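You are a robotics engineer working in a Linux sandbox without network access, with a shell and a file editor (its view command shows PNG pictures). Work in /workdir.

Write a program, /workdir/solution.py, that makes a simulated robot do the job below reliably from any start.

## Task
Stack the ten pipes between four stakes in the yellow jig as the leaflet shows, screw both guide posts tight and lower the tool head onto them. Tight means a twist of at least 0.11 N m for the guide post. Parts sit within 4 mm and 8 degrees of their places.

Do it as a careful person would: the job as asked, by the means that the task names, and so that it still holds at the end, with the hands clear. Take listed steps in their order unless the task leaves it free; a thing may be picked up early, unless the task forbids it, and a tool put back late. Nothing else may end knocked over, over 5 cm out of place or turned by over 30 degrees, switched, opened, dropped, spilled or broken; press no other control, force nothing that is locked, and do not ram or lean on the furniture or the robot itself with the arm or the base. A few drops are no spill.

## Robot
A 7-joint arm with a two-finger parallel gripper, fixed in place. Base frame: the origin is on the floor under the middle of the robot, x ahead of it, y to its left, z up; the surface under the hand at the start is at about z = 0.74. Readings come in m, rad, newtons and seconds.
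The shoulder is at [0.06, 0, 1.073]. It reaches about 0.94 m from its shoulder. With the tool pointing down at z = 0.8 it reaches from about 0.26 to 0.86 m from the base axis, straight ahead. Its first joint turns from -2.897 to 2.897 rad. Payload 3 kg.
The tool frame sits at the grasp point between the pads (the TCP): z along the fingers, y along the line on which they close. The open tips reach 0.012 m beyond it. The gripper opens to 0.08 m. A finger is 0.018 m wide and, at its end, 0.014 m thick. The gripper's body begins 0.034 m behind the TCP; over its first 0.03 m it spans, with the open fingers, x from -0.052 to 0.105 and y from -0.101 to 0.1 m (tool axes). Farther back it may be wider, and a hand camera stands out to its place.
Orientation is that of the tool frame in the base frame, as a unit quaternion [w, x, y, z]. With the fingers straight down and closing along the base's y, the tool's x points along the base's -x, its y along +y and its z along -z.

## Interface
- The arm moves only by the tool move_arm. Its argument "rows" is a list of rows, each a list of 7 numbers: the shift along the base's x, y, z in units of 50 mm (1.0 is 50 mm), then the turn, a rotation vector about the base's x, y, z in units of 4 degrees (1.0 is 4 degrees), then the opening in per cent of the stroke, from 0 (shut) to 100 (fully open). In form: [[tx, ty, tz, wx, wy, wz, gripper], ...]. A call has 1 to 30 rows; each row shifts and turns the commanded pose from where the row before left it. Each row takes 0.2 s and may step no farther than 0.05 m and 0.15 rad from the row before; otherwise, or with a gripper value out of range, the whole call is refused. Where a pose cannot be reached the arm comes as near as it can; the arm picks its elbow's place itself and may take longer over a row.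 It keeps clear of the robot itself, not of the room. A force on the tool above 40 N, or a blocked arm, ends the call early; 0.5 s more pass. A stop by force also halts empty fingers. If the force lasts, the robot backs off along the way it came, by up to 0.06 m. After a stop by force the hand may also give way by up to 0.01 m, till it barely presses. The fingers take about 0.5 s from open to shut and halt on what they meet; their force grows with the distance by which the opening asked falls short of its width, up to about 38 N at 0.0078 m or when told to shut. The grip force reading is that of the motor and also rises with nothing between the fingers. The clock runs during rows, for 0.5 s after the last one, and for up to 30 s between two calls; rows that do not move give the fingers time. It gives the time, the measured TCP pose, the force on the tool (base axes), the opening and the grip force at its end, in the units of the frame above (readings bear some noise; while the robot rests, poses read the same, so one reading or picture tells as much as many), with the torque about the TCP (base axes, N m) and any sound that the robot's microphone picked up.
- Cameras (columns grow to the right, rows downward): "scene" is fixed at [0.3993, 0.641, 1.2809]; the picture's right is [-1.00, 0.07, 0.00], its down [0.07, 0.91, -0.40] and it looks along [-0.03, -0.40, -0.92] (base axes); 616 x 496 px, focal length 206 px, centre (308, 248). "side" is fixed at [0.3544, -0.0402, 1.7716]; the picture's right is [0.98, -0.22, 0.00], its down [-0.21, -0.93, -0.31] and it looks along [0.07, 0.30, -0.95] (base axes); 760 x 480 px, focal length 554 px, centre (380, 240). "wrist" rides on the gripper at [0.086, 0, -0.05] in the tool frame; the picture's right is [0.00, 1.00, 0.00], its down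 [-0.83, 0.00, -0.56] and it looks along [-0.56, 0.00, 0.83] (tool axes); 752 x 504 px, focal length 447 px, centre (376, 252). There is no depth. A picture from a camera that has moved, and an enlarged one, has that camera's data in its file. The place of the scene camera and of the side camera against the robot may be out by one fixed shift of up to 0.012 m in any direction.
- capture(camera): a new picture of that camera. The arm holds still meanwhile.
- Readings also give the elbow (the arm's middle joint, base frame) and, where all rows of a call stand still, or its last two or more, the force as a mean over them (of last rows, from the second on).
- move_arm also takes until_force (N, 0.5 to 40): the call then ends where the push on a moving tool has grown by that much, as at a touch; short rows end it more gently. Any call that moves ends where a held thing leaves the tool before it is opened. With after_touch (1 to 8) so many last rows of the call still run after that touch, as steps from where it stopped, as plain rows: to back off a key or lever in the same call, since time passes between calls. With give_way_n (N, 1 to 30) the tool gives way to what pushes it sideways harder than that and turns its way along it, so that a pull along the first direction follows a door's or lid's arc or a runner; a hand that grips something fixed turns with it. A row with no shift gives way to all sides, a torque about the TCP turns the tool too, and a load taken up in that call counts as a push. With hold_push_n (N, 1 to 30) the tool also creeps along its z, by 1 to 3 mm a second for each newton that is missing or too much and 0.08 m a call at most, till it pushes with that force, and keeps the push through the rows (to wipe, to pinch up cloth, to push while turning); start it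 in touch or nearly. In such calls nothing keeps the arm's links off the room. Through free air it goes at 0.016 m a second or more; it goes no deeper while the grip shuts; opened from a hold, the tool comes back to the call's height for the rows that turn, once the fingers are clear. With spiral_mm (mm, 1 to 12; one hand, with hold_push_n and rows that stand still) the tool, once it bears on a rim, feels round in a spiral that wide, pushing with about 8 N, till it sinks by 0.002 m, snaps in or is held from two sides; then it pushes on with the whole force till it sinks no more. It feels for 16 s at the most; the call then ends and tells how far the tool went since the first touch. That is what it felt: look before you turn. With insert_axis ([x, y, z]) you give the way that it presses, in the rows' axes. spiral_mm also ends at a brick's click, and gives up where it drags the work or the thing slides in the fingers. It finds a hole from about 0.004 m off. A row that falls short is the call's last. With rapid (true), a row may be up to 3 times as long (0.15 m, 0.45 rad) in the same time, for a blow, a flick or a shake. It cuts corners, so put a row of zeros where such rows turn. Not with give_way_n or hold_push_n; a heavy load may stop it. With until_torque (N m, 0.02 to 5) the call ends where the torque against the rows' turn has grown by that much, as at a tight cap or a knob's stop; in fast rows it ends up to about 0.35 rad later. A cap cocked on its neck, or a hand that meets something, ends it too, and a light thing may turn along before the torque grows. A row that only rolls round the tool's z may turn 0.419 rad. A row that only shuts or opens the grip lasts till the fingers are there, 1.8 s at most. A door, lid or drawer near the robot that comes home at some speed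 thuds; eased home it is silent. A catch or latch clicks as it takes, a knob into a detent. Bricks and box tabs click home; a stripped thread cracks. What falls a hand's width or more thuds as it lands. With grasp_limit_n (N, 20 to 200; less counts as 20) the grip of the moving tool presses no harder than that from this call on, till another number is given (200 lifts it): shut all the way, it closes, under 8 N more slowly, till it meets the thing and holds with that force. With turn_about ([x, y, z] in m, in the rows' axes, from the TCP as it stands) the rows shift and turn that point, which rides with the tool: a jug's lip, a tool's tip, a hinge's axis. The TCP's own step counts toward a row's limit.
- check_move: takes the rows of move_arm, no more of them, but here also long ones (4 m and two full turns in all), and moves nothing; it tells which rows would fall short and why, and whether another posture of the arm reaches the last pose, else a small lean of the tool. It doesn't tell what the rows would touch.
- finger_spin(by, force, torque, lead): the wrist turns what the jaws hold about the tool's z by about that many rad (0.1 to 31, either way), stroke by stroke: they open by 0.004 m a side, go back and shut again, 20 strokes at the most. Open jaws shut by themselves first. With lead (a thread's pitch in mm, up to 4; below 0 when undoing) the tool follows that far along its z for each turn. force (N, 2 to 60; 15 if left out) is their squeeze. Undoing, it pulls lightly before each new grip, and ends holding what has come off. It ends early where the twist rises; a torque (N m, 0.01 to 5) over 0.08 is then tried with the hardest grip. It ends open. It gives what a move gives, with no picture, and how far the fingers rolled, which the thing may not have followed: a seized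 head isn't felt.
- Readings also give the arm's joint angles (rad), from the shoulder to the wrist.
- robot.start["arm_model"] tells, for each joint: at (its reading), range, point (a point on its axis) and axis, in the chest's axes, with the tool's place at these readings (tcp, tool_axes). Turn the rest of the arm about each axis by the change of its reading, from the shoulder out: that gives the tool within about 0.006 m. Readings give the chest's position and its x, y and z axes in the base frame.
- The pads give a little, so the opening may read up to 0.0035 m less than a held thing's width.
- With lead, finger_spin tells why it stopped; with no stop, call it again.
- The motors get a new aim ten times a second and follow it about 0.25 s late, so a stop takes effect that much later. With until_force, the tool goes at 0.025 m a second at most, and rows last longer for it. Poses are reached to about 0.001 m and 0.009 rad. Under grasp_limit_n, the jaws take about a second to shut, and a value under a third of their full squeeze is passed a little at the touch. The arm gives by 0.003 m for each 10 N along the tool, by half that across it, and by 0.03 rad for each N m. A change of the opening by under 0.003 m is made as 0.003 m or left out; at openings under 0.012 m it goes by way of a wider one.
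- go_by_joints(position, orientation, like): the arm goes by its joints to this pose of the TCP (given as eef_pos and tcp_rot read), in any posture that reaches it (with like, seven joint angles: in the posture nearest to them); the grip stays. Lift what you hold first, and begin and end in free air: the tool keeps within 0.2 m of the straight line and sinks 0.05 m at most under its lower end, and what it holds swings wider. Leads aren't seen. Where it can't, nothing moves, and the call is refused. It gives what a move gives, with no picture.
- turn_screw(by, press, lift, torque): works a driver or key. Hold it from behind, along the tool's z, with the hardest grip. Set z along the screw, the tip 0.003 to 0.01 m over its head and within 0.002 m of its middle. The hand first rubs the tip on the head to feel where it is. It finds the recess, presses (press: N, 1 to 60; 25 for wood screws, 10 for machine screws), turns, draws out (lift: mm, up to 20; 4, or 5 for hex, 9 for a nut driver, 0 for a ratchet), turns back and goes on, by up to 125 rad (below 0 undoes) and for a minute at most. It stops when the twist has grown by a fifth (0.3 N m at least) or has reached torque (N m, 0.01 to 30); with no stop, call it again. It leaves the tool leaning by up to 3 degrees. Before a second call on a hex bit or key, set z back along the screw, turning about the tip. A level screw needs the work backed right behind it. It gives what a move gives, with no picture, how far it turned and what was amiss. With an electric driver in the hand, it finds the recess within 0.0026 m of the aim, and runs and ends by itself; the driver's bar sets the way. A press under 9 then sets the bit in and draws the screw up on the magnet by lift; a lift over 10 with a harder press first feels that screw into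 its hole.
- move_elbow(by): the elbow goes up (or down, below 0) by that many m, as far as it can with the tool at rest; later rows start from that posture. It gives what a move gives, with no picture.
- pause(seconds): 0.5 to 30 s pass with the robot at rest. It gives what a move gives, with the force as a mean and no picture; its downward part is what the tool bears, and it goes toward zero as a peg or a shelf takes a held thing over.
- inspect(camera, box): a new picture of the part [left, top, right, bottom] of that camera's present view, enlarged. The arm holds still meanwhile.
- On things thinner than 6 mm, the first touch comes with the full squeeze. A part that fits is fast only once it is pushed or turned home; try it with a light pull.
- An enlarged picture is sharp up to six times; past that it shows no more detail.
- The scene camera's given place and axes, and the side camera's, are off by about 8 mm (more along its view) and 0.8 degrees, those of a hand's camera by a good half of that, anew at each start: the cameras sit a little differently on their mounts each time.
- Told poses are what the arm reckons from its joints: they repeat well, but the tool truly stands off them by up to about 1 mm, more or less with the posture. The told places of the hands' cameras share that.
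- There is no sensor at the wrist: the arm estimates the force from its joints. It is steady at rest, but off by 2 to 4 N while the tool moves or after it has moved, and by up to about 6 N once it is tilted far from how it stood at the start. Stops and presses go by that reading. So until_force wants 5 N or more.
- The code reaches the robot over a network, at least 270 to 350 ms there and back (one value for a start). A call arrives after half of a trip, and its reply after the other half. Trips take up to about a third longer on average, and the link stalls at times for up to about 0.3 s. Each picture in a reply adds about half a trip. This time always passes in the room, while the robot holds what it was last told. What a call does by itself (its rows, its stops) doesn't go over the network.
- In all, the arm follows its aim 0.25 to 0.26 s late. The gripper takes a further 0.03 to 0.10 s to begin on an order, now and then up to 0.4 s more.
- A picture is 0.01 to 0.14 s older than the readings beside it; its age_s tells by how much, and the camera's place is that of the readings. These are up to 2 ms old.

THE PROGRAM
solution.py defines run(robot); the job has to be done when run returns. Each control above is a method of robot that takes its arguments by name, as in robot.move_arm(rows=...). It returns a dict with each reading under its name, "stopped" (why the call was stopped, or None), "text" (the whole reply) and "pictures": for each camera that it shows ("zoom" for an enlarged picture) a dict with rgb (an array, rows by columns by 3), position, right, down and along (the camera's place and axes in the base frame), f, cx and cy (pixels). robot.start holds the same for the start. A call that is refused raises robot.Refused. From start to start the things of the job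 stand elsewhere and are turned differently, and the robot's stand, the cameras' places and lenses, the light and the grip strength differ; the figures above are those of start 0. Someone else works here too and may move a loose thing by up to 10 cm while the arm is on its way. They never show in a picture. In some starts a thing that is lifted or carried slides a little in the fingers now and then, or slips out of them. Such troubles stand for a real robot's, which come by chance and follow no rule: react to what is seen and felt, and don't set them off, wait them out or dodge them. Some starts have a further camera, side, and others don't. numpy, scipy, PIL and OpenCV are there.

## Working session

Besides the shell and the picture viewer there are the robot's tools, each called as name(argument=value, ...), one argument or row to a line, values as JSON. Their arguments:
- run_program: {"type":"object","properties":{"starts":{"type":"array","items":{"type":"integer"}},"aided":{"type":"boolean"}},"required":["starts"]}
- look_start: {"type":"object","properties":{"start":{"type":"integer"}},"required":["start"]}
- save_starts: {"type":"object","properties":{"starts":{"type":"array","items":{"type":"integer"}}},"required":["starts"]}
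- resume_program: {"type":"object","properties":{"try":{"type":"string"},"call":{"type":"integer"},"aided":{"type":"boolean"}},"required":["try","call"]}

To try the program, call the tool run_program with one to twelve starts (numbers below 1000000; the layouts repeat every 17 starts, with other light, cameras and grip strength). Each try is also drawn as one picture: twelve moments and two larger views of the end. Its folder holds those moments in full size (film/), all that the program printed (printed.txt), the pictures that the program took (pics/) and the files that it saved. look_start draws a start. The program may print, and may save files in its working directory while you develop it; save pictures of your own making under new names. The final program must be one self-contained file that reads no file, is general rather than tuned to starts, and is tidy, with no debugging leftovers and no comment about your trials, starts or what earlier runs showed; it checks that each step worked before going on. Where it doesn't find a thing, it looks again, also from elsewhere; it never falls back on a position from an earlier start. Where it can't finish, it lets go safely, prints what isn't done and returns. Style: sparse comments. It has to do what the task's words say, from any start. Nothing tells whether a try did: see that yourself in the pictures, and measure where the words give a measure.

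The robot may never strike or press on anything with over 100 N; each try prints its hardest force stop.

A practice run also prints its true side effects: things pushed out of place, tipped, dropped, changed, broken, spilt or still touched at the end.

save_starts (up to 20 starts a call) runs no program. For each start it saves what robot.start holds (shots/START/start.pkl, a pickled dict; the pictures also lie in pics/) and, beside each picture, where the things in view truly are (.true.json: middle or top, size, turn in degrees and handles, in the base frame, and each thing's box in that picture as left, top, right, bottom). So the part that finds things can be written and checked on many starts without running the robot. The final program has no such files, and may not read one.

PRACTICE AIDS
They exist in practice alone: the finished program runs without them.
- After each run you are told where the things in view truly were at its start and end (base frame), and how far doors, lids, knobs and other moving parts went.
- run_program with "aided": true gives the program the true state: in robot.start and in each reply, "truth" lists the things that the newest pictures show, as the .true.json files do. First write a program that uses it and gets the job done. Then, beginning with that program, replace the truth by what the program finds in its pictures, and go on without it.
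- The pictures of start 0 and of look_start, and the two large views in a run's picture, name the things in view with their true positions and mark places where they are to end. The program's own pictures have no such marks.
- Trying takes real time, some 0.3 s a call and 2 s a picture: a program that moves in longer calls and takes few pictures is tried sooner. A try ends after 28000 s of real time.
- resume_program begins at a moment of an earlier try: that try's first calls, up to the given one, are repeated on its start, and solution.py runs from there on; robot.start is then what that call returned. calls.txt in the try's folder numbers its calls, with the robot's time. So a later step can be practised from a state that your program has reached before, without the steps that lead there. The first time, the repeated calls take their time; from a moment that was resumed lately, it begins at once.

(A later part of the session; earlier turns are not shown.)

```bash
cd /workdir && cat src/e_plan.py; cat tail.py; cat drops.py; cat offs.py; cat t_case2.py
```

```text
# ---------------------------------------------------------------- planning

HOVER = 0.08
POINTINGS = (directions(20, 40)[:, None] @ SPINS[2:24:3] @ DOWN).reshape(-1, 4, 4)
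AT_RIM = np.array([pose(turn=lean * Y) @ pose((0.0095, 0, 0.012), spin * Z) @ DOWN
                   for lean, spin in grid((0, 21, 27, 34, 42), (0, 180)) * DEG]
                  + [pose(turn=-side * 12 * DEG * X) @ pose((0.0145, side * 0.008, 0.012), -side * np.pi / 2 * Z) @ DOWN
                     for side in SIDES])
Hold = namedtuple("Hold", "grasp source start spot goal")


def squared(T):
    """The pose turned about its z so that its x points down, or ahead if it stands."""
    x, y, _ = rotated(T[:3, :3].T, X if abs(T[2, 2]) > 0.9 else -Z)
    return T @ pose(turn=np.arctan2(y, x) * Z)


class Spot:
    """A pose in which a part is taken or let go, depth deep in a socket or on a pin, and the pose it then rests in.

    At a snug spot there is just room for the hand, in the poses given by twins, among the parts already seated."""

    def __init__(self, kind, T, depth=0.0, rest=None, snug=False, touch=True, pull=0 * Z):
        if kind.round and not snug:
            T = squared(T)
        self.kind, self.pose, self.depth, self.snug, self.touch, self.pull = kind, T, depth, snug, touch, pull
        self.hover = depth + 0.018 + (kind.sag if depth else 0)
        self.rest = T if rest is None else rest
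        self.twins = pose(turn=[0 * X, np.pi * X]) if snug else kind.twins
        self.body = Thing(kind.shape, self.rest, kind)
        self.part = None

    def holds(self, part):
        off, k = origin(part.pose) - origin(self.rest), self.kind.long_axis
        if self.snug:
            off = off - axis(self.rest) * np.clip(off @ axis(self.rest), -0.02, 0.02)
        return (part.kind is self.kind and np.linalg.norm(off[:2]) < 0.006 and abs(off[2]) < 0.009
                and abs(axis(part.pose, k) @ axis(self.rest, k)) > 0.99
                and (part.kind is not HEAD or part.pose[2, 2] > 0.99))

    def around(self, tool):
        """The tool poses on the way in and out."""
        raised = shifted(tool, self.pull + np.outer((0, 0.3, 0.6, 1), self.hover * Z))
        return np.r_[[tool], backed(tool, steps(0.015, HOVER, 0.02)), raised]

    def blockers(self, grasp, tool, parts):
        hand = placed(self.around(tool), hand_points(grasp.opening)[0])
        return [part for part in parts if gaps(hand, [part], cap=0.004)[1:].min(initial=1) < 0.0035]

    def overhang(self):
        """How far the part lies from its rest along its axis, as a vector."""
        return (origin(self.part.pose) - origin(self.rest)) @ axis(self.rest) * axis(self.rest)

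    def error(self):
        return np.linalg.norm(self.overhang())

    def hand_above(self, offset):
        """The easier of the two upright tool poses along a lying pipe, moved from its middle in the tool's axes."""
        tools = self.rest @ self.twins @ DOWN @ pose(turn=-np.pi / 2 * Y) @ pose(offset)
        return tools[strain(tools).argmin()]


def gaps(points, things, room=0.0, cap=0.03):
    """The least distance from the points to the table, and to each thing near them."""
    low, high = points.reshape(-1, 3).min(0) - cap, points.reshape(-1, 3).max(0) + cap
    near = [thing for thing in things if thing.reaches_into(low, high)]
    return np.array([(d - room).min() for d in (points[..., 2] - TABLE, *(t.distance(points, cap) for t in near))])


class Stop:
    """All ways for the hand to be at a spot, by grasp and twin, with costs that are worked out when needed."""

    def __init__(self, spot, things, arriving=True, movable=()):
        self.spot, self.things, self.movable, self.grasps = spot, things, movable, spot.kind.grasps
        self.tools = (spot.pose @ spot.twins)[None] @ np.array([grasp.pose for grasp in self.grasps])[:, None]
        self.costs = strain(self.tools)
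        self.costs[placed(self.tools, HAND_CORNERS)[..., 2].min(-1) < TABLE] = np.inf
        if arriving and (spot.depth or spot.snug):
            self.costs[[not grasp.exact for grasp in self.grasps]] = np.inf
        # A part that is laid on the bare table may roll a little, so the hand wants more room there.
        self.margin, self.unease = (0.012, 8) if arriving and not (spot.depth or spot.snug) else (0.008, 3)
        self.checked = ~np.isfinite(self.costs)

    def crowding(self, grasp, tool):
        points, room = hand_points(grasp.opening)
        if gaps(placed(tool, points), self.things, room, 0.005).min() < 0.0005:
            return np.inf
        around = self.spot.around(tool)
        hand = gaps(placed(around, points), self.things, room, 0.012)
        arm = gaps(forearm_points(tool), self.things, ARM_RADIUS, 0.1)
        if min(hand.min(), arm.min()) < 0.0005 or np.isinf(strain(around)).any():
            return np.inf
        return (ramp(hand[0], 0.003, 0) + self.unease * np.sum(ramp(hand[1:], self.margin, 0) ** 2)
                + 5 * np.sum(ramp(arm, 0.04, 0) ** 2) + 5 * len(self.spot.blockers(grasp, tool, self.movable)))

    def settle(self, g):
        """Finds the best twin for a grasp; returns whether that was known already."""
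        known = True
        while not self.checked[g, t := self.costs[g].argmin()]:
            self.costs[g, t] += self.crowding(self.grasps[g], self.tools[g, t])
            self.checked[g, t], known = True, False
        return known

    def best(self, g):
        t = self.costs[g].argmin()
        return self.spot.pose @ self.spot.twins[t], self.tools[g, t]

    def avoid(self, tool, cost=np.inf):
        """Makes the poses that are like this one dearer."""
        alike = (angle(axis(self.tools), axis(tool)) < 5 * DEG) & (angle(axis(self.tools, 0), axis(tool, 0)) < 20 * DEG)
        self.costs[alike & (np.linalg.norm(origin(self.tools) - origin(tool), axis=-1) < 0.03)] += cost
        self.checked |= np.isinf(self.costs)


def cheapest(stops, goals):
    """The first hop, as stop and grasp, on the cheapest way from stop 0 to one of the last so many stops."""
    grasp_costs = np.array([grasp.cost for grasp in stops[0].grasps]) + 4
    places = np.array([origin(stop.spot.pose) for stop in stops])
    distances = np.linalg.norm(places[:, None] - places, axis=-1)
    ends = np.array([stop.costs.min(1) for stop in stops])
    for _ in range(1500):
        hops = ends[:, None] + (ends + grasp_costs)
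        totals, before = dijkstra(hops.min(2) + distances, indices=0, return_predecessors=True)
        last = len(stops) - goals + totals[-goals:].argmin()
        if totals[last] > 45:
            break
        known = True
        while last:
            pair = before[last], last
            g, last = hops[pair].argmin(), pair[0]
            for k in pair:
                known &= stops[k].settle(g)
                ends[k, g] = stops[k].costs[g].min()
        if known:
            return stops[pair[1]], g
    return None


class Bench:
    """What is known to be on the bench. Its frame is the jig's, on the table."""

    def __init__(self, jig):
        self.jig, self.frame = jig, jig.pose @ pose(-PLATE * Z)
        self.backdrop = Thing(BACKDROP, self.frame @ pose(0.17 * Y) @ LEAN)
        self.fixtures = [jig, Thing(BEVEL, self.frame), Thing(CLUTTER, self.frame), self.backdrop]
        self.parts, self.laid_out, self.homes, self.seats = [], [], [], list(self.plan())

    def plan(self):
        """The seats in the leaflet's order."""
        on_jig = self.jig.pose
        for y, x in grid((0.045, -0.045), (0.083, -0.083)):
            yield Spot(STAKE, on_jig @ pose((x, y, 0.039)), depth=0.0205)
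        lying = pose(turn=-np.pi / 2 * X) @ pose(turn=np.pi / 2 * Z)
        for row, count in enumerate((4, 3, 2, 1)):
            for k in range(count):
                rest = np.array([((count - 1) / 2 - k) * PITCH, 0, 0.04 + 0.0276 * row])
                # The fingers don't fit between two pipes: one is set down a little aside and rolls home,
                # and the last of a row is let go just over its place from a hand that leans outward.
                last = k > 0 and k == count - 1 and row == 0
                aside = (0, 0, 0.0085) if last else (-0.012, 0, 0.0053 if row else 0.0073) if k else (0, 0, 0)
                yield Spot(PIPE, on_jig @ pose(rest + aside, -27 * DEG * Y * last) @ lying,
                           rest=on_jig @ pose(rest) @ lying, snug=True, touch=not last)
        for x in (-0.124, 0.124):
            yield Spot(POST, on_jig @ pose((x, 0, 0.145)), depth=0.0055, rest=on_jig @ pose((x, 0, 0.1425)))
        yield Spot(HEAD, on_jig @ pose((0, 0, 0.2115), np.pi / 2 * Z), depth=0.029)

    def point(self, x, y, height=0.0):
        return placed(self.frame, np.array([x, y, height]))

    def beyond(self, points):
        """How far the points reach out of the part of the bench that is good to work on."""
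        return np.maximum(abs(placed(np.linalg.inv(self.frame), points)[:, :2]) - (0.52, 0.19), 0).max()

    def things(self, *but):
        return [thing for thing in self.fixtures + self.parts if thing not in but]

    def seated(self):
        return [seat.part for seat in self.seats if seat.part]

    def loose(self):
        return [part for part in self.parts if part not in self.seated()]

    def missing(self, kind):
        return kind.count - sum(part.kind is kind for part in self.parts)

    def note_leaflet(self, T):
        """Once the leaflet is found, the hand needn't keep out of all the room behind the jig."""
        if T is not None:
            self.backdrop.shape, self.backdrop.pose = LEAFLET_ROOM, T

    def note_holders(self):
        """Adds the racks and sockets under the parts as they were laid out."""
        self.laid_out = list(self.parts)
        places = placed(np.linalg.inv(self.frame), np.array([origin(part.pose) for part in self.parts]))
        for part, (x, y, z) in zip(self.parts, places):
            under = self.frame @ pose((places[abs(places[:, 0] - x) < 0.015, 0].mean(), y, 0))
            if part.kind is PIPE and z > 0.025:
                self.fixtures.append(Thing(CRADLE, under))
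            elif part.kind in (STAKE, POST) and abs(part.pose[2, 2]) > 0.98:
                self.fixtures.append(Thing(SOCKET, under))
                self.homes.append(Spot(part.kind, part.pose, depth=0.018 if part.kind is STAKE else 0.0105))

    def match(self):
        """Settles which parts are in their seats."""
        for seat in self.seats:
            seat.part = next((part for part in self.parts if seat.holds(part)), None)

    def in_the_way(self, part):
        return gaps(placed(part.pose, part.kind.skin), [seat.body for seat in self.seats])[1:].min(initial=1) < 0.008

    @staticmethod
    def covering(part, others, moved=0 * Z):
        above = placed(shifted(part.pose, moved + np.outer((0.01, 0.02, 0.035), Z)), part.kind.skin)
        return [other for other in others if other is not part and gaps(above, [other]).min() < -0.002]

    def source(self, part):
        """The part's spot, with the pull that gets it out from under the stack; None if it is trapped."""
        if not self.covering(part, self.seated()):
            depth = max([spot.depth for spot in self.homes + self.seats if spot.holds(part)], default=0.0)
            return Spot(part.kind, part.pose, depth)
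        for length in sorted(steps(-0.14, 0.14, 0.01), key=abs)[3:]:
            pull = length * axis(part.pose, part.kind.long_axis)
            pull[2] = max(pull[2], 0) + 0.002
            swept = placed(shifted(part.pose, np.outer(steps(0.1, 1, 0.1), pull)), part.kind.skin)
            if (gaps(swept, self.things(part)).min() > -0.003
                    and not self.covering(part, self.seated(), pull * (1 - 0.01 / abs(length)))):
                return Spot(part.kind, part.pose, pull=pull)
        return None

    def rests(self, part, poses):
        """Free spots for the part: its kind's empty sockets, and the table between the fixtures."""
        kind, others = part.kind, [other for other in self.parts if other is not part]
        spots = [home for home in self.homes if home.kind is kind and not home.holds(part)
                 and gaps(placed(home.pose, kind.skin), others).min() > 0.004]
        keep_off, free = self.things(part) + [seat.body for seat in self.seats], []
        for x, y, yaw in grid(steps(-0.5, 0.48, 0.035), steps(-0.155, 0.125, 0.04), steps(0, 270, 90) * DEG):
            for lying in poses:
                T = self.frame @ pose((x, y, 0), yaw * Z) @ lying
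                skin = placed(T, kind.skin[::2])
                if not self.beyond(skin):
                    free.append((gaps(skin, keep_off, cap=0.06)[1:].min(initial=0.06), T))
        for room, T in sorted(free, key=lambda f: -f[0]):
            if room > 0.015 and not any(np.linalg.norm(origin(T) - origin(spot.pose)) < 0.08 and
                                        np.linalg.norm(turn_between(T, spot.pose)) < 0.1 for spot in spots):
                spots.append(Spot(kind, T))
        return spots

    def pushes(self, part):
        """Level pushes on a lying rod, as point, inward normal and shift; first those toward the most open ground."""
        kind, T, others, found = part.kind, squared(part.pose), self.things(part), []
        ends = {1: kind.shape.low[2], -1: kind.shape.high[2]}
        for side, length in grid(SIDES, (0.025, 0.05, 0.08)):
            on_end = grid([0], (0, 0.005, -0.005, 0.01, -0.01), [ends[side]])
            on_side = grid([0], [-side * kind.girth / 2], (0, 0.7 * ends[1], 0.7 * ends[-1]))
            for points, inward in ((on_end, side * Z), (on_side, side * Y)):
                inward = unit(rotated(T, inward) * (1, 1, 0))
                shift = length * inward
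                swept = placed(shifted(T, np.outer(steps(0.2, 1, 0.2), shift) + 0.002 * Z), kind.skin)
                # Pushed sideways over an edge, a rod would roll away.
                borne = gaps(origin(T) + shift - (kind.girth / 2 + 0.004) * Z, others).min() < 0
                safe = self.beyond(swept[-1]) <= self.beyond(swept[0])
                if (borne or points is on_end) and safe and gaps(swept, others).min() > -0.0015:
                    above = placed(shifted(T, shift + np.outer((0.02, 0.06), Z)), kind.core)
                    room = np.min([other.distance(above, 0.06) for other in others], 0).mean()
                    found += [(room, point, inward, shift) for point in placed(T, points)]
        return [push[1:] for push in sorted(found, key=lambda push: -push[0])]

    def strokes(self, part):
        """For each push that the shut fingertips have room for, the tool's first and last pose."""
        (hand, room), others = hand_points(0), self.things(part)
        tip = hand[hand[:, 2] > -0.013]
        for (point, inward, shift), under in product(self.pushes(part), (0.0035, -0.0025)):
            tools = pose(turn=np.arctan2(inward[1], inward[0]) * Z) @ POINTINGS @ pose(-0.012 * Z)
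            tips = placed(tools, tip)
            lowest = tips[..., 2].min(1)
< truncated 20 characters >np.where(tips[..., 2] - lowest[:, None] < under + part.kind.girth / 2, tips @ inward, -1).max(1)
            tools = shifted(tools, point - np.outer(ahead + 0.004, inward) - np.outer(lowest + under, Z))
            meets = part.distance(placed(tools, tip) + 0.01 * inward).min(1) < -0.0022
            costs = np.where(meets, strain(tools) + strain(shifted(tools, shift)), np.inf)
            for tool in tools[np.argsort(costs)[:np.isfinite(costs).sum()]]:
                passed = shifted(tool, np.outer(steps(0, 1, 0.25), shift))
                checks = (tool, [part, *others]), (passed, others), (backed(passed[::4, None], (0.03, 0.06)), others)
                if (all(gaps(placed(poses, hand), things, room, 0.005).min() > 0.0012 for poses, things in checks)
                        and gaps(forearm_points(tool), others, ARM_RADIUS, 0.1).min() > 0.01):
                    yield tool, passed[-1]
                    break

    def end_pushes(self, seat):
        """The tool's first and last poses for pushing a pipe home, easiest first; the hand leans off the stack."""
        out, (hand, room) = seat.overhang(), hand_points(0)
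        rim = pose(origin(seat.rest) + PIPE.shape.high[2] * unit(out) + 0.007 * Z, np.arctan2(out[1], out[0]) * Z)
        others = [self.jig, self.backdrop, *(other.body for other in self.seats if other.part and other is not seat)]
        homes = rim @ AT_RIM
        costs = strain(homes)
        for home in homes[np.argsort(costs)[:np.isfinite(costs).sum()]]:
            start = shifted(home, out + 0.0065 * unit(out))
            passed = placed(np.r_[[home], backed(start, steps(0, 0.06, 0.02))], hand)
            if (gaps(passed, others, room).min() > -0.0015
                    and gaps(forearm_points(start), others, ARM_RADIUS, 0.1).min() > 0.003):
                yield start, home

    def stop(self, part, spot, arriving=True, movable=()):
        beside = [self.jig, *(other for other in self.seated() if other.kind in (PIPE, STAKE))] if spot.snug else []
        return Stop(spot, self.things(part, *beside, *movable), arriving, movable)


# ======== debug tail
import builtins, pickle, time, traceback
_LOG, _PICS, _STATE = [], [], {}
np.set_printoptions(precision=1, suppress=True, linewidth=200)
_U, _V = np.array([1, -1, 0]) / 2 ** .5, np.array([1, 1, 0]) / 2 ** .5
def _log(*a):
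    job = _STATE.get('job'); _LOG.append(('%6.1f ' % job.arm.reading['time'] if job else '') + ' '.join(map(str, a)))
def print(*a): _log('PRINT', *a); 'held thing left' in a[0] or 'forced' in a[0] or _STATE.setdefault('said', []).append(' '.join(map(str, a)).replace('Looking again', '')[:50])
def _b(p):
    job = _STATE['job']
    return (placed(np.linalg.inv(job.bench.frame), np.array(p)) if job.bench else np.array(p)) * 1000
def _desc(T):
    q = polar(T); return '%s tilt %.0f yaw %.0f span %.3f' % (_b(origin(T)).round(), np.hypot(q[3], q[4]) / DEG, q[5] / DEG + 45, np.linalg.norm(wrist_of(T)[0]))
def _err(part):
    tr = [np.array(t['centre']) for t in _STATE.get('truth') or [] if part.kind.name in t['name']]
    if not tr: return ''
    e = min(placed(part.pose, (part.shape.low + part.shape.high) / 2) - tr, key=np.linalg.norm)
    return 'err %s' % (np.array([e @ _U, e @ _V, e[2]]) * 1000)
def _wrap(cls, name, after=None, before=None):
    f = getattr(cls, name) if cls else globals()[name]
    def g(*a, **k):
        if before: before(*a, **k)
        t = time.process_time(); r = f(*a, **k); _STATE['dt'] = time.process_time() - t
        if after: after(r, *a, **k)
        return r
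    if cls: setattr(cls, name, g)
    else: globals()[name] = g
def _look(self):
    r = self.robot.capture(camera='wrist'); _STATE['truth'] = r.get('truth'); p = dict(r['pictures']['wrist'])
    _PICS.append(dict(t=self.reading['time'], pic={**p, 'rgb': cv2.imencode('.jpg', p['rgb'], [1, 97])[1]}, truth=r.get('truth'), tool=self.pose,
                      mount=self.camera.mount, light=self.camera.light))
    return View(p, self.camera, rows=380)
Arm.look = _look
def _order(r, self, control, **k):
    x = self.reading; _STATE['q'] = np.maximum(_STATE.get('q', 0), np.abs(x['joint angles']))
    if r and 'left the tool' in r: _STATE.setdefault('said', []).append('LOST %s at %s' % (_STATE['job'].load and _STATE['job'].load.kind.name, _b(origin(self.pose)).round()))
    if r or control != 'move_arm' or len(k) > 1 or 'short' in x['text'].split('truth')[0] or 'out of reach' in x['text']:
        _log('  ', control, {a: b for a, b in k.items() if a != 'rows'}, 'z %.4f' % x['eef_pos'][2], 'F', x['contact_force'], 'Tz', x['ft_torque'][2], 'w', x['width'], (r or '').replace('the force on the tool changed by as much as was asked', 'TOUCH').split(';')[0][:110],
             [l[:150] for l in x['text'].split('\n') if not l.startswith(('joints allow', 'stopped', 'mean force')) and l.split(':')[0] not in ('time', 'eef_pos', 'tcp_rot', 'contact_force', 'ft_torque', 'width', 'gripper_force', 'joint angles', 'elbow', 'chest position', 'chest axes', 'stopped', 'truth')][:4] or '')
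_wrap(Arm, 'order', _order)
_wrap(Arm, 'grip', lambda r, s, o: o or _log('   grip', r, s.reading['gripper_force'], np.round(s.reading['joint angles'], 2).tolist()))
_wrap(Arm, 'feel', lambda r, s, *g: _log('   feel short %.1f' % (r * 1000)))
_wrap(Arm, 'reaches', lambda r, s, p: r or _log('   no reach', _desc(p[-1])))
def _aligned(r, views, thing, sigma, frame, *a, **k):
    _STATE.setdefault('first', []).append(r)
    if not _STATE.get('searching'):
        old = _STATE['old']
        _log('   align', thing.kind.name if thing.kind else 'jig/other', len(views), 'pic', len(_PICS) - 1, '%.2f' % r, 'moved', (_b(origin(thing.pose)) - _b(origin(old))), 'turn %.1f' % (np.linalg.norm(turn_between(old, thing.pose)) / DEG), _err(thing) if thing.kind else '')
        _PICS[-1].setdefault('fits', []).append((thing.kind.name if thing.kind else 'jig', old, thing.pose))
_wrap(None, 'align', _aligned, lambda v, thing, *a, **k: _STATE.update(old=thing.pose))
def _searched(r, views, kind, wanted, *a):
    _STATE['searching'] = False
    _log('search', kind.name, len(r), 'of', wanted, 'views', len(views), 'pic', len(_PICS) - 1, 't %.1f' % _STATE['dt'], _STATE.pop('scores', ''), *['%s %s' % (_b(origin(p.pose)).round(), np.round(rotated(np.linalg.inv(_STATE['job'].bench.frame), axis(p.pose)), 2).tolist()) for p in r if wanted < 4])
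    _PICS[-1].setdefault('fits', []).extend((kind.name, p.pose, p.pose) for p in r)
_wrap(None, 'search', _searched, lambda *a: _STATE.update(searching=True))
def _inhand(r, view, part, tool, width):
    _STATE['searching'] = False; old = _STATE['old2']
    _log('   inhand', part.kind.name, 'pic', len(_PICS) - 1, '%.2f' % _STATE['first'][0], 'n', len(_STATE['first']), 'w', width, 'moved', (_b(origin(part.pose)) - _b(origin(old))), 'turn %.1f' % (np.linalg.norm(turn_between(old, part.pose)) / DEG), _err(part))
    _PICS[-1].setdefault('fits', []).append((part.kind.name, old, part.pose))
_wrap(None, 'find_in_hand', _inhand, lambda v, part, *a: _STATE.update(searching=True, old2=part.pose, first=[]))
_wrap(None, 'find_mouth', lambda r, v, p, *a: _log('   mouth %.2f' % r, 'moved', _b(origin(p.pose)) - _b(origin(_STATE['old3']))) or _STATE.setdefault('first', []).append(r), lambda v, p, *a: _STATE.update(old3=p.pose))
_wrap(Job, 'square_up', lambda r, s, seat, c: _STATE.setdefault('said', []).append('push %s %s %.1f' % (r, bool(c), seat.error() * 1000)), lambda s, seat, c: _log('SQUARE %.1f' % (seat.error() * 1000)))
_wrap(None, 'fit_at', lambda r, *a: _STATE.setdefault('scores', []).append(round(float(r[0]), 2)))
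_wrap(Job, 'plan', lambda r, s, part, goals, via=(), mov=(): _log('PLAN', part.kind.name, len(goals), len(via) + 1000 * len(mov), 't %.1f' % _STATE['dt'], *((_desc(r.start @ r.grasp.pose), '->', _desc(r.goal @ r.grasp.pose), 'g', origin(r.grasp.pose) * 1000) if r else ('none',))))
_wrap(Bench, 'note_leaflet', lambda r, s, T: _log('LEAF', T is not None and _b(origin(T)).round()) or T is None and _STATE.setdefault('said', []).append('NO LEAF'))
_wrap(Job, 'tighten', before=lambda s, seat: _log('TIGHTEN'))
_wrap(Job, 'calibrate', lambda r, s, t: _log('CAL', r, s.arm.camera.mount * 1000, s.arm.camera.light, r and np.round(origin(s.bench.frame), 4).tolist()))
_wrap(Job, '__init__', lambda r, s, robot: _STATE.update(job=s))
_run = run
def run(robot):
    _first = robot.start.get('truth')
    try:
        _run(robot)
    except Exception:
        _log(traceback.format_exc()); _STATE.setdefault('said', []).append('CRASH ' + traceback.format_exc()[-200:])
    job = _STATE['job']
    if job.bench:
        _log('FRAME', np.round(origin(job.bench.frame), 4).tolist())
    if job.bench and _STATE.get('truth') and _first:
        seen = {}
        for c in ('scene', 'wrist'):
            for t in robot.capture(camera=c).get('truth') or []: seen[t['name'], tuple(t['centre'])] = t
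        J = np.array([t for t in _first if t['name'] == 'guide post'][0]['centre']) - .4 * _U + .045 * _V
        want = {'pipe': [((n - 1) / 2 - k) * .0387 * _U + (.79 + .0276 * r) * Z for r, n in enumerate((4, 3, 2, 1)) for k in range(n)],
                'stake': [a * _U + b * _V + .789 * Z for a in (.083, -.083) for b in (.045, -.045)], 'post': [a * _U + .862 * Z for a in (.124, -.124)], 'head': [.94 * Z]}
        worst = {}
        for (n, c), t in seen.items():
            k = n.split()[-1]; e = min(np.array(c) - J * (1, 1, 0) - want[k], key=np.linalg.norm)
            _log('END', n, np.array([e @ _U, e @ _V, e[2]]) * 1000, t['yaw'], t['tilt']); worst.setdefault(k, []).append(np.linalg.norm(e) * 1000)
        _STATE.setdefault('said', []).append(' '.join('%d %s %.1f' % (len(v), k, max(v)) for k, v in worst.items()))
    open('log.txt', 'w').write('\n'.join(_LOG)); pickle.dump(_PICS, open('pics.pkl', 'wb'))
    builtins.print(_STATE.get('said'), _STATE['q'][[0, 2, 4]])
_wrap(Job, 'push', before=lambda s, a, b, f: _log('PUSH', _desc(a), _b(origin(b)) - _b(origin(a))) or f < 15 and _STATE.setdefault('said', []).append('NUDGE'))
_work = Job.work
def _work2(self):
    try: _work(self)
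    except Trouble: raise
    except Exception:
        _log(traceback.format_exc()); _STATE.setdefault('said', []).append('WORKCRASH ' + traceback.format_exc()[-200:]); raise
Job.work = _work2
_wrap(Job, 'sight_stack', lambda r, s: _log('STACK', np.array([q.overhang() @ _V for q in s.bench.seats if q.kind is PIPE and q.part]) * 1000, 'err', [_err(q.part).strip('er []').split()[1:2] for q in s.bench.seats if q.kind is PIPE and q.part], _desc(s.arm.aim)))
# forced drops: the thousands digit of the start picks what is dropped
import os
_S = int(os.getcwd().split('start')[-1]); _rng = np.random.default_rng(_S)
_PLAN = {0: [(STAKE, k) for k in range(4)], 1: [(STAKE, int(_rng.integers(4))), (PIPE, int(_rng.integers(10)))],
         2: [(POST, int(_rng.integers(2))), (HEAD, 0)],
         3: [(PIPE, int(k)) for k in _rng.choice(10, 2, replace=False)],
         4: [(STAKE, int(_rng.integers(4))), (POST, int(_rng.integers(2)))],
         5: [(HEAD, 0)], 6: [(POST, int(_rng.integers(2)))], 7: [(PIPE, int(_rng.integers(10)))], 8: [(STAKE, int(_rng.integers(4)))],
         9: [(STAKE, 0), (STAKE, 1), (STAKE, 2), (STAKE, 3), (POST, 0), (POST, 1)]}[_S // 1000 % 10]
_follow, _lower = Arm.follow, Job.lower
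def _lower2(self, spot, goal):
    seats = [s for s in self.bench.seats if s.kind is spot.kind]
    if spot in seats and (spot.kind, seats.index(spot)) in _PLAN and not any(p.kind is STAKE and p is not self.load and abs(p.pose[2, 2]) < .9 for p in self.bench.parts):
        _PLAN.remove((spot.kind, seats.index(spot))); _STATE['drop'] = _rng.uniform() * 0.85
    return _lower(self, spot, goal)
def _follow2(self, poses):
    f = _STATE.pop('drop', None)
    if f is None: return _follow(self, poses)
    n = max(1, int(f * len(poses))); a = max(0, n - 10); job = _STATE['job']
    if a: _follow(self, poses[:a])
    rows = self.rows(poses[a:n + 3])
    for r in rows[n - a:]: r[6] = min(100, (self.reading['width'] + 0.008) / 0.0008)
    self.order('move_arm', rows=rows)
    _log('DROP', job.load.kind.name, '%.2f' % f, _desc(self.aim)); _STATE.setdefault('said', []).append('DROP %s %.2f' % (job.load.kind.name, f))
    self.robot.pause(seconds=1); self.grip(0)
    raise Upset('forced')
Arm.follow, Job.lower = _follow2, _lower2
if _S // 1000 % 10 == 0:
    _step = Job.step
    def _step2(self):
        self.bench.match()
        if all(s.part for s in self.bench.seats[:4]): raise Trouble('stakes in')
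        return _step(self)
    Job.step = _step2
# forced axial errors
_aim = Job.aim_at
def _aim_at(self, spot, goal):
    k = self.bench.seats.index(spot) - 4 if spot in self.bench.seats else -1
    d = {0: 0.006, 1: -0.007, 3: -0.005, 4: -0.01, 6: 0.004, 8: 0.012, 9: -0.006}.get(k, 0)
    return shifted(_aim(self, spot, goal), d * _V)
Job.aim_at = _aim_at
"""t_case2.py layout kind seated u v z dx dy dz : why can't this part be had?"""
import sys
from mock import *
kind={'stake':STAKE,'post':POST,'pipe':PIPE}[sys.argv[2]]; n,k=int(sys.argv[1]),int(sys.argv[3]); u,v,z,dx,dy,dz=map(float,sys.argv[4:10])
job=make(n); job.quiet=True; b=job.bench
for s in b.seats[:k]:
    p=sorted([p for p in b.parts if p.kind is s.kind and p not in b.seated()],key=lambda p:origin(p.pose)@axis(b.frame,1))[0]; p.pose=s.rest; b.match()
job.tight={s for s in b.seats if s.kind is POST and s.part}
part=sorted([p for p in b.loose() if p.kind is kind],key=lambda p:origin(p.pose)@axis(b.frame,1))[0]
part.pose=b.frame@pose((u/1e3,v/1e3,z/1e3),swing(Z,np.array([dx,dy,dz]))); b.laid_out.remove(part)
src=b.source(part); print('source',src and src.pull)
if src:
    st=b.stop(part,src,False); nm=lambda t:t.kind.name if t.kind else [k for k,v in globals().items() if v is t.shape][0]
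    for g,gr in enumerate(st.grasps):
        st.settle(g)
        if np.isfinite(st.costs[g].min()): print('ok',g,gr.width,(origin(gr.pose)*1e3).round(),desc(st.best(g)[1]),'%.1f'%st.costs[g].min())
    st=b.stop(part,src,False); rows=[]
    near=[t for t in st.things if np.linalg.norm(origin(t.pose)-origin(part.pose))<.5]
    for g,gr in enumerate(st.grasps):
        pts,room=hand_points(gr.opening)
        for t in np.flatnonzero(np.isfinite(st.costs[g]))[:60]: rows.append((gaps(placed(st.tools[g,t],pts),near,room,.005).min(),g,t))
    for d,g,t in sorted(rows,reverse=True)[:6]:
        gr=st.grasps[g]; pts,room=hand_points(gr.opening); tool=st.tools[g,t]; P=placed(st.spot.around(tool),pts)
        w=min(near,key=lambda o:(o.distance(P,.01)-room).min()); e=w.distance(P,.01)-room
        print('    %.1f'%(d*1e3),gr.width,(origin(gr.pose)*1e3).round(),desc(tool),nm(w),'%.1f'%(e.min()*1e3),(pts[e.min(0).argmin()]*1e3).round(),'cost %.1f'%st.crowding(gr,tool))
job.quiet=False; t=time.time()
for _ in range(8):
    if part in b.seated() or not job.fill([s for s in b.seats if s.kind is kind and not s.part][0]): break
    b.match()
print(part in b.seated(),time.time()-t)
```

```bash
cd /workdir && timeout 400 python t_case2.py 2 stake 3 16 -96 6 -.92 .4 0 2>&1 | tail -30; ls runs/036* | head -20; grep -n "fell short\|blocked\|body" runs/036/start10016/log.txt runs/036/start10019/log.txt | cut -c1-330 | head -30
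```

```text
source [0. 0. 0.]
    -2.2 0.075 [-10.  -7.   0.] tilt 15 yaw  154 span 0.398 JIG -2.2 [ 59.  -5. -41.] cost inf
    -3.2 0.075 [-9.  7.  0.] tilt  0 yaw  155 span 0.363 BEVEL -3.8 [  3. -54.  12.] cost inf
    -3.3 0.075 [-10.  -4.   0.] tilt 15 yaw  154 span 0.401 BEVEL -3.3 [  9. -54.  12.] cost inf
    -3.4 0.075 [-10.   0.   0.] tilt  7 yaw  154 span 0.378 BEVEL -3.4 [  9. -54.  12.] cost inf
    -3.7 0.075 [-10.   4.   0.] tilt  7 yaw  155 span 0.381 BEVEL -3.7 [  9. -54.  12.] cost inf
    -3.9 0.075 [-10.   7.   0.] tilt  7 yaw  155 span 0.384 BEVEL -4.0 [  9. -54.  12.] cost inf
False 17.860787391662598
runs/036_start10011:
calls.txt
film
film.png
log.txt
pics
pics.pkl
printed.txt
solution.py

runs/036_start10012:
calls.txt
film
film.png
log.txt
pics
pics.pkl
printed.txt
solution.py
grep: runs/036/start10016/log.txt: No such file or directory
grep: runs/036/start10019/log.txt: No such file or directory
```

```bash
cd /workdir && cat src/b_kit.py
```

```text
# ---------------------------------------------------------------- the hand

DOWN = pose(turn=np.pi * Y)
SIDES = (1, -1)
HAND_BODY = Shape([
    box((0, 0, -0.045), (0.042, 0.202, 0.022)),
    box((0, 0, -0.076), (0.064, 0.202, 0.048)),
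    box((-0.04, 0, -0.075), (0.024, 0.036, 0.05)),
    box((0.068, 0, -0.068), (0.074, 0.05, 0.054)),
    rod(-0.2, -0.1, 0.1)], 0.1).surface(0.01)
HAND_CORNERS = np.r_[grid((0.021, -0.021), (0.101, -0.101), [-0.034]), grid((0.009, -0.009), (0.022, -0.022), [0.012])]


@lru_cache(None)
def hand_points(opening):
    """Points on the hand in the tool frame, and the extra room that each of them wants."""
    fingers = Shape([box((0, side * (opening / 2 + thick / 2), z), (wide, thick, 0.024)) for side in SIDES
                     for wide, thick, z in ((0.018, 0.014, 0), (0.021, 0.026, -0.024))], 0.1).surface(0.006)
    return np.r_[fingers, HAND_BODY], np.repeat([0, 0.003], [len(fingers), len(HAND_BODY)])


def backed(T, by):
    return T @ pose(-np.multiply.outer(by, Z))


# ---------------------------------------------------------------- the kit

Grasp = namedtuple("Grasp", "pose width opening cost exact")


def grasps(width, alongs, pitches, cost=0.0, exact=True, gaps=(0.006,), depths=(0, 0.004, 0.007, 0.01)):
    """Tool poses in a part's frame, closing along its y. Only exact ones show the part well enough to seat it."""
    made = []
    for along, pitch, depth, gap in grid(alongs, np.array(pitches) * DEG, depths, gaps):
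        corner = 0.012 * abs(np.sin(pitch)) + 0.009 * abs(np.cos(pitch))
        if depth == 0 or (width < 0.04 and abs(pitch) > 40 * DEG and depth < corner - 0.0043):
            T = pose((-depth * np.sign(pitch), 0, along)) @ DOWN @ pose(turn=-pitch * Y)
            made.append(Grasp(T, width, width + 2 * gap, cost + 80 * depth + 400 * (gaps[0] - gap), exact))
    return made


def directions(step, lowest):
    """Poses whose z axes cover the sky down to that far from the zenith."""
    return pose(turn=[tilt * (np.cos(a) * X + np.sin(a) * Y) for tilt in steps(0, lowest * DEG, step * DEG)
                      for a in steps(0, 2 * np.pi, step * DEG / (np.sin(tilt) + 1e-3))[1:]])


class Kind:
    """A sort of part: how it looks, how it can lie and how it can be held.

    scores are the agreements that find such a part, and that confirm one; sag is how far it can slide in the grip."""

    def __init__(self, name, count, solids, tint, girth, scores, holds, guesses, twins, lying, slide=0.004, sag=0.0):
        self.name, self.count, self.shape, self.tint, self.girth = name, count, Shape(solids), tint, girth
        self.sure, self.likely = scores
        self.guesses, self.twins, self.lying, self.slide = guesses, twins, lying, slide
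        self.sag, self.round = sag, len(twins) > 2
        self.long_axis = 2 if self.round else 1
        self.wobble = np.array([5, 5, 0 if self.round else 5])
        self.reach = min(girth / 4, 0.006)
        self.skin = self.shape.surface(0.008)
        self.core = np.outer(np.linspace(self.shape.low[2], self.shape.high[2], 12)[1:-1], Z)
        self.grasps = [g for g in holds if self.shape.distance(
            placed(backed(g.pose, steps(0, 0.03, 0.01)), hand_points(g.opening)[0])).min() > 0.0015]


SPINS = pose(turn=np.outer(np.r_[steps(-165, 180, 15), 7, -7, 22, -22, 26, -26], DEG * Z))
EITHER_END = np.r_[SPINS, pose(turn=np.pi * X) @ SPINS]
END_TO_END = pose(turn=np.pi / 2 * Y) @ pose(turn=np.pi / 2 * Z)
TOP_DOWN, TIGHT = (0, 6, 12, 18, 25, 32), (0.006, 0.003)


def flat(height):
    return [pose(height * Z, np.pi / 2 * Y)]


STAKE = Kind(
    "stake", 4, [rod(-0.0357, 0.0357, 0.0118, BLUE), rod(-0.0375, 0.0375, 0.008, BLUE, drawn=False)],
    BLUE, 0.012, (0.29, 0.2),
    grasps(0.012, [0.0125], TOP_DOWN) + grasps(0.012, [0.0235], TOP_DOWN, 0.8)
    + grasps(0.012, (0.028, 0.02, 0.012, 0.004), (42, 48, 55), 0.5, gaps=TIGHT)
    + grasps(0.012, (0, 0.012, 0.022), (90, 70, -70, -90), 0.5, False, TIGHT)
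    + grasps(0.012, [0.03], (90, 70, -70, -90), 2.5, False, TIGHT)
    + [Grasp(pose((-depth, aside, 0)) @ END_TO_END, 0.075, 0.08, 1 + 400 * depth + 200 * abs(aside), False)
       for depth, aside in grid((0.007, 0.0088, 0.0105), (0, 0.004, -0.004, 0.007, -0.007))],
    directions(12, 90), EITHER_END, flat(0.006), slide=0.02, sag=0.027)
PIPE = Kind(
    "pipe", 10, [rod(-0.0697, 0.0697, 0.0335, STEEL, bore=0.026)], STEEL, 0.034, (0.315, 0.21),
    [Grasp(pose((-0.0045, 0, along)) @ DOWN @ pose(turn=-np.pi / 2 * Y), 0.0337, 0.0337 + 2 * gap,
           60 * abs(along + 0.004) + 400 * (0.006 - gap), True)
     for along, gap in grid((-0.004, 0.004, -0.012, 0.016, -0.024), TIGHT)]
    + grasps(0.0337, (0.04, 0.058), (0, 25, 48, 70, 90, -90), 2, False),
    directions(12, 90), EITHER_END, flat(0.017), slide=0.035)
POST = Kind(
    "guide post", 2, [rod(-0.1285, -0.1175, 0.01), rod(-0.1175, 0.0393, 0.0158), rod(-0.014, 0.014, 0.0236, BLACK),
                      rod(0.0393, 0.067, 0.01), rod(0.067, 0.0705, 0.005, drawn=False)],
    BLACK, 0.024, (0.3, 0.19),
    grasps(0.016, [0.0395], TOP_DOWN)
    + grasps(0.016, (-0.036, -0.045), (55, 60, 66, 73), 0.3, gaps=TIGHT, depths=(0, 0.005, 0.0075))
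    + grasps(0.024, [0], (55, 60, 66, 73), 1.5, gaps=TIGHT, depths=(0, 0.004, 0.007))
    + grasps(0.016, [0.036], (42, 50), 3, gaps=TIGHT)
    + grasps(0.024, [0], (90, -70, -90), 0.8, False, TIGHT)
    + grasps(0.016, (-0.03, -0.045, -0.06), (90, 72, -72, -90), 0.5, False, TIGHT),
    directions(5, 115), SPINS, flat(0.012), slide=0.008, sag=0.027)
HEAD_RESTS = [pose(height * Z, turn * DEG * Y) for height, turn in ((0.065, 0), (0.024, 90), (0.022, 180))]
HEAD_ANGLES = grid(steps(9, 180, 9), steps(-45, 45, 15), steps(30, 360, 30))
HEAD = Kind(
    "tool head", 1, [box((0, 0, 0), (0.0443, 0.0587, 0.0424), RED), box((0, 0, -0.026), (0.0178, 0.226, 0.0074)),
                     box((0, 0, -0.0328), (0.05, 0.056, 0.004)), box((0, 0, -0.05), (0.041, 0.04, 0.03), BLACK),
                     *(rod(-0.0294, -0.0164, 0.024, at=(0, side * 0.124), bore=0.0113) for side in SIDES)],
    RED, 0.055, (0.37, 0.35), grasps(0.06, [0.006], steps(-140, 140, 10), gaps=(0.01,)),
    pose(turn=Rotation.from_euler("ZXY", HEAD_ANGLES * DEG).as_rotvec()),
    pose(turn=[0 * Z, np.pi * Z]), HEAD_RESTS)
KINDS = PIPE, STAKE, HEAD, POST

# The jig's frame: x along its plate, y away from the robot, z = 0 on top of the plate.
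PLATE, PITCH = 0.01, 0.0387
BENCH_TOP = (-0.62, 0.585), (-0.245, 0.32)
JIG = Shape([box((0, 0, -PLATE / 2), (0.2995, 0.1497, PLATE), YELLOW),
             *(rod(0, 0.0217, 0.03, at=(side * 0.124, 0), bore=0.01) for side in SIDES),
             *(rod(0, 0.0217, 0.024, YELLOW, at=at, bore=0.012) for at in grid((0.083, -0.083), (0.045, -0.045))),
             *(box((0, side * 0.045, 0.013), (0.14, 0.02, 0.026), drawn=False) for side in SIDES),
             *(box((x, y, 0.0158), (0.012, 0.02, 0.0316), drawn=False)
               for x, y in grid((0, PITCH, -PITCH), (0.045, -0.045)))], 0.008)
BEVEL = Shape([box((0, 0, 0.006), (0.2975, 0.1477, 0.012))], 1)
LEAFLET = Shape([box((0, 0, 0.1485), (0.42, 0.001, 0.297), WHITE)], 0.02)
LEAFLET_ROOM, BACKDROP = (Shape([box((0, 0.059, 0.15), (wide, 0.12, 0.34))], 1) for wide in (0.45, 0.8))
LEAN = pose(turn=-30 * DEG * X)
# The parts of the bench where other people's things stand.
CLUTTER = Shape([box((0, 0.56, 0.1), (1.6, 0.4, 0.2)), box((-0.55, 0.46, 0.1), (0.5, 0.4, 0.2)),
                 box((-0.8, 0, 0.1), (0.38, 0.8, 0.2))], 1)
SOCKET = Shape([box((0, 0, 0.003), (0.04, 0.065, 0.006), drawn=False), rod(0, 0.0245, 0.024)])
CRADLE = Shape([box((side * 0.045, 0, high / 2), (wide, long, high)) for side in SIDES
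                for wide, long, high in ((0.026, 0.064, 0.0065), (0.021, 0.034, 0.025))], 0.1)
```

```bash
cd /workdir && for s in 10016 10019; do echo == $s; grep -n -B4 -A6 "fell short\|blocked" runs/036_start$s/log.txt | cut -c1-360 | head -70; done
```

```text
== 10016
61- 317.3    feel short 0.4
62- 318.6    grip 0.0109 35.6 [1.55, 0.7, 0.07, 1.98, -1.75, 0.55, -0.72]
63- 328.8    move_arm {} z 0.9409 F [-0.3, -2.7, -0.9] Tz 0.11 w 0.0109  ['out of reach, approached as far as the arm can: row 10 (row 10: joint 5, 6 at its end (1 is at the shoulder); short by 0.013 m and 0.052 rad)']
64- 330.4    move_elbow {'by': 0.3} z 0.9409 F [-0.3, -2.6, -0.8] Tz 0.11 w 0.0109  ['out of reach, approached as far as the arm can: row 1']
65: 330.4 PRINT Looking again: the arm fell short.
66- 340.3    move_arm {} z 0.9610 F [0.2, -2.3, 0.6] Tz 0.2 w 0.0109  ["out of reach, approached as far as the arm can: row 9 (row 9: the arm would meet the robot's body; short by 0.005 m and 0.017 rad)"]
67- 342.0    move_elbow {'by': 0.3} z 0.9610 F [0.2, -2.4, 0.5] Tz 0.18 w 0.0109  ['out of reach, approached as far as the arm can: row 1']
68: 343.5    move_arm {'until_force': 7.5} z 0.9589 F [-0.4, -2.8, -0.3] Tz 0.21 w 0.0109 stopped in row 4: the arm was blocked (arm near the robot's body) ['stops so far: 1']
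69- 343.5    feel short 198.9
70- 347.2    move_arm {'until_force': 15} z 0.9599 F [0.0, -2.0, -0.1] Tz 0.14 w 0.0189  ["out of reach, approached as far as the arm can: row 2 (row 2: the arm would meet the robot's body; short by 0.009 m and 0.0 rad)", 'stops so far: 1']
71- 348.3    move_arm {} z 0.9612 F [0.2, -2.9, -0.2] Tz 0.24 w 0.0189  ["out of reach, approached as far as the arm can: row 1 (row 1: the arm would meet the robot's body; short by 0.006 m and 0.0 rad)", 'stops so far: 1']
72- 352.8    go_by_joints {'position': [0.0719, 0.6145, 1.1112], 'orientation': [-0.143, 0.868, 0.347, 0.326], 'like': [1.5514334093498883, 0.0, 0.0, 2.1, 0.0, 1.1, -2.3507747268026247]} z 1.1114 F [-0.1, -2.7, 0.1] Tz 0.23 w 0.0189  ['stops so far: 1']
73: 352.8 PRINT Looking again: the arm fell short.
74- 357.2    move_arm {'until_force': 15} z 1.1491 F [-0.1, -2.7, 0.7] Tz 0.21 w 0.0269  ['stops so far: 1']
75- 373.2    align pipe 2 pic 28 0.58 moved [ 0.   0.8 -0.3] turn 0.1 err [-0.1  0.1 -0.9]
76- 373.2    align stake 2 pic 28 0.52 moved [-0.1  0.9 -0.5] turn 0.1 err [-0.8 -0.2 -1.8]
77- 373.2 search stake 1 of 1 views 3 pic 28 t 0.7 [0.68] [-492. -147.    6.] [-0.02, -1.0, -0.0]
78- 373.2 STACK [] err [] [-539. -294.  409.] tilt 2 yaw -84 span 0.563
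79- 373.2 PLAN stake 1 0 t 1.4 [-493. -175.   16.] tilt 42 yaw 135 span 0.493 -> [90. 38. 77.] tilt 48 yaw 58 span 0.549 g [-10.   0.  28.]
== 10019
132- 604.8    grip 0.0112 30.1 [0.17, 1.16, -0.56, 1.17, 0.82, 1.56, 0.27]
133- 621.0    move_arm {} z 0.9302 F [0.3, 1.3, 1.9] Tz -0.35 w 0.0112  ["out of reach, approached as far as the arm can: row 25 (row 25: the arm would meet the robot's body; short by 0.025 m and 0.0 rad)"]
134- 622.0    move_arm {} z 0.9300 F [0.4, 1.2, 2.1] Tz -0.34 w 0.0112  ["out of reach, approached as far as the arm can: row 1 (row 1: the arm would meet the robot's body; short by 0.014 m and 0.0 rad)"]
135- 624.1    go_by_joints {'position': [0.1699, 0.6493, 1.08], 'orientation': [0.426, -0.34, 0.819, 0.177], 'like': [1.4031262477284934, 0.0, 0.0, 2.1, 0.0, 1.1, 0.6161463296177074]} z 1.0805 F [0.4, 0.1, 2.0] Tz -0.23 w 0.0112  
136: 624.1 PRINT Looking again: the arm fell short.
137- 637.8    inhand stake pic 47 0.64 n 1 w 0.0112 moved [-2.6  0.5  1.8] turn 0.7 
138- 642.1    move_arm {'until_force': 7.5} z 0.7557 F [2.3, -0.6, 1.1] Tz -0.13 w 0.0112 stopped in row 8: TOUCH 
139- 642.1    feel short 6.6
140- 646.4    move_arm {'until_force': 15} z 0.7962 F [1.5, -3.1, -0.3] Tz -0.16 w 0.019  
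141- 655.6    go_by_joints {'position': [0.7077, 0.0198, 1.149], 'orientation': [-0.011, 0.65, 0.76, 0.011], 'like': [0.03056019099796719, 0.0, 0.0, 2.1, 0.0, 1.1, 1.4456435388279134]} z 1.1489 F [1.0, 0.6, -0.1] Tz -0.25 w 0.019  
142- 666.5 search stake 1 of 1 views 3 pic 50 t 0.8 [0.7] [ 446. -154.    6.] [-1.0, 0.01, 0.0]
--
233-1096.7    feel short 9.8
234-1101.6    move_arm {} z 0.8310 F [-0.1, 2.4, 2.2] Tz -0.43 w 0.0241  ["out of reach, approached as far as the arm can: row 1 (row 1: the arm would meet the robot's body; short by 0.009 m and 0.0 rad)"]
235-1102.8    move_arm {} z 0.8307 F [0.0, 2.1, 2.6] Tz -0.41 w 0.0241  ["out of reach, approached as far as the arm can: row 1 (row 1: the arm would meet the robot's body; short by 0.012 m and 0.0 rad)"]
236-1104.5    go_by_joints {'position': [0.1437, 0.6399, 0.9807], 'orientation': [0.452, -0.2, 0.863, 0.105], 'like': [1.4407330392938835, 0.0, 0.0, 2.1, 0.0, 1.1, 0.9852738870989612]} z 0.9805 F [0.2, 1.6, 2.2] Tz -0.37 w 0.0241  
237:1104.5 PRINT Looking again: the arm fell short.
238-1108.5    move_arm {'until_force': 15} z 1.0091 F [0.6, 2.6, 3.5] Tz -0.49 w 0.032  
239-1115.6    go_by_joints {'position': [0.014, 0.6047, 1.1485], 'orientation': [-0.016, -0.093, 0.996, -0.001], 'like': [1.6467208785348215, 0.0, 0.0, 2.1, 0.0, 1.1, 1.4605137953252458]} z 1.1485 F [2.7, -0.2, -0.2] Tz -0.02 w 0.032  
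240-1126.8    align pipe 3 pic 77 0.55 moved [ 0.4 -0.8 -0.1] turn 0.1 
241-1126.8    align pipe 2 pic 77 0.54 moved [ 0.6 -0.4  0.1] turn 0.1 
242-1126.8    align pipe 2 pic 77 0.57 moved [ 0.8 -0.1 -0.3] turn 0.1 
243-1126.8    align pipe 2 pic 77 0.57 moved [ 0.5 -0.3 -0.6] turn 0.2 
--
312-1443.2    feel short 9.8
313-1448.2    move_arm {} z 0.8300 F [1.3, 1.1, 3.6] Tz -0.41 w 0.0241  ["out of reach, approached as far as the arm can: row 1 (row 1: the arm would meet the robot's body; short by 0.01 m and 0.0 rad)"]
314-1449.3    move_arm {} z 0.8298 F [1.3, 1.1, 3.6] Tz -0.4 w 0.0241  ["out of reach, approached as far as the arm can: row 1 (row 1: the arm would meet the robot's body; short by 0.012 m and 0.0 rad)"]
315-1451.1    go_by_joints {'position': [0.1435, 0.6406, 0.9798], 'orientation': [0.454, -0.2, 0.862, 0.104], 'like': [1.4411805471115884, 0.0, 0.0, 2.1, 0.0, 1.1, 0.9852111293747532]} z 0.9801 F [-0.1, 0.5, 3.5] Tz -0.37 w 0.0241  
316:1451.1 PRINT Looking again: the arm fell short.
317-1455.2    move_arm {'until_force': 15} z 1.0084 F [1.6, 0.8, 2.5] Tz -0.29 w 0.032  
318-1468.2    go_by_joints {'position': [0.1002, 0.5283, 1.149], 'orientation': [-0.014, -0.679, 0.734, -0.012], 'like': [1.494849553677207, 0.0, 0.0, 2.1, 0.0, 1.1, 0.0018624958930137936]} z 1.1491 F [0.5, 2.1, -0.3] Tz -0.09 w 0.032  
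319-1473.7    align pipe 3 pic 99 0.58 moved [ 0.8 -0.4  0.1] turn 0.3 
320-1473.7    align pipe 2 pic 99 0.59 moved [1.2 0.1 0.2] turn 0.2 
321-1473.7    align pipe 2 pic 99 0.55 moved [ 0.7  0.1 -0.4] turn 0.2 
322-1473.7    align pipe 2 pic 99 0.55 moved [0.8 0.3 0.1] turn 0.2 
```

```bash
cd /workdir && grep -v "align\|feel short\|move_arm" runs/036_start10015/log.txt | cut -c1-260 | tail -40
```

```text
1357.4    mouth 0.99 moved [-0.1 -0.2  0. ]
1357.4 PLAN stake 1 0 t 2.0 none
1357.4 PLAN stake 1 65 t 5.8 none
1357.4 PLAN stake 1 4065 t 5.8 none
1357.4 PLAN pipe 1 0 t 0.0 [-262.  128.   35.] tilt 0 yaw 66 span 0.632 -> [  0.  -4. 137.] tilt 0 yaw -4 span 0.432 g [-4.5  0.  -4. ]
1390.3    grip 0.0328 42.4 [1.63, 1.01, -0.54, 1.43, 0.6, 0.87, -1.45]
1397.8    mouth 1.00 moved [0.2 0.2 0.1]
1397.8    inhand pipe pic 89 1.00 n 1 w 0.0328 moved [0.2 0.2 0.1] turn 0.0 err [ 0.3 -0.3 -0.6]
1408.0    mouth 1.00 moved [-0.   0.1  0. ]
1408.0 PLAN stake 1 0 t 2.3 none
1408.0 PLAN stake 1 67 t 6.0 none
1408.0 PLAN stake 1 3067 t 5.6 none
1439.7    go_by_joints {'position': [0.2648, 0.3593, 1.1491], 'orientation': [-0.015, 0.233, 0.972, 0.003], 'like': [1.0527298990196368, 0.0, 0.0, 2.1, 0.0, 1.1, 1.5232750723864434]} z 1.1498 F [-2.3, -1.4, 2.1] Tz -0.16 w 0.0378  
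1450.2 search stake 1 of 1 views 3 pic 93 t 0.7 [0.65] [ 16. -96.   6.] [-0.92, 0.4, -0.0]
1450.2 PLAN stake 1 0 t 1.9 none
1450.2 PLAN stake 1 67 t 6.0 none
1450.2 PLAN stake 1 3067 t 6.0 none
1482.6 search stake 1 of 1 views 3 pic 96 t 0.8 [0.67] [ 15. -96.   6.] [-0.92, 0.4, -0.0]
1482.6 PLAN stake 1 0 t 2.2 none
1482.6 PLAN stake 1 67 t 6.0 none
1482.6 PLAN stake 1 3067 t 5.7 none
1482.6 PRINT Stopping: no stake can be brought to its place.
1511.4 PRINT Not done: place stake (1), place tool head (1), place guide post (2), tighten guide post (2)
1511.4 FRAME [0.4065, 0.3923, 0.7401]
1511.4 END short pipe [-0.5 -0.5 -0.2] -45.0 0
1511.4 END short pipe [-0.5 -1.9  0. ] -45.0 27
1511.4 END short pipe [-0.3 -1.2  0. ] -45.0 3
1511.4 END short pipe [-0.2 -1.2  0. ] -45.0 1
1511.4 END short pipe [ 0.  -0.5  1. ] -45.0 53
1511.4 END short pipe [-0.  -0.5  0.4] -45.0 6
1511.4 END short pipe [-0.4 -0.5  0.4] -45.0 40
1511.4 END short pipe [ 0.5 -0.5  0.4] -45.0 62
1511.4 END short pipe [ 0.5 -0.5 -0.8] -45.0 0
1511.4 END short pipe [ 0.  -0.5 -0.2] -45.0 55
1511.4 END blue stake [-69.1 -50.9 -43. ] 21.0 90
1511.4 END blue stake [-0.5 -0.2  0. ] -45.0 0
1511.4 END blue stake [ 0.  -0.2  0. ] -30.0 0
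1511.4 END blue stake [-0.5 -0.7  0. ] -75.0 0
1511.4 END red tool head [ -25.  -161.7 -157. ] -50.0 0
1511.4 END guide post [276. -45.  -8.] -45.0 0
```

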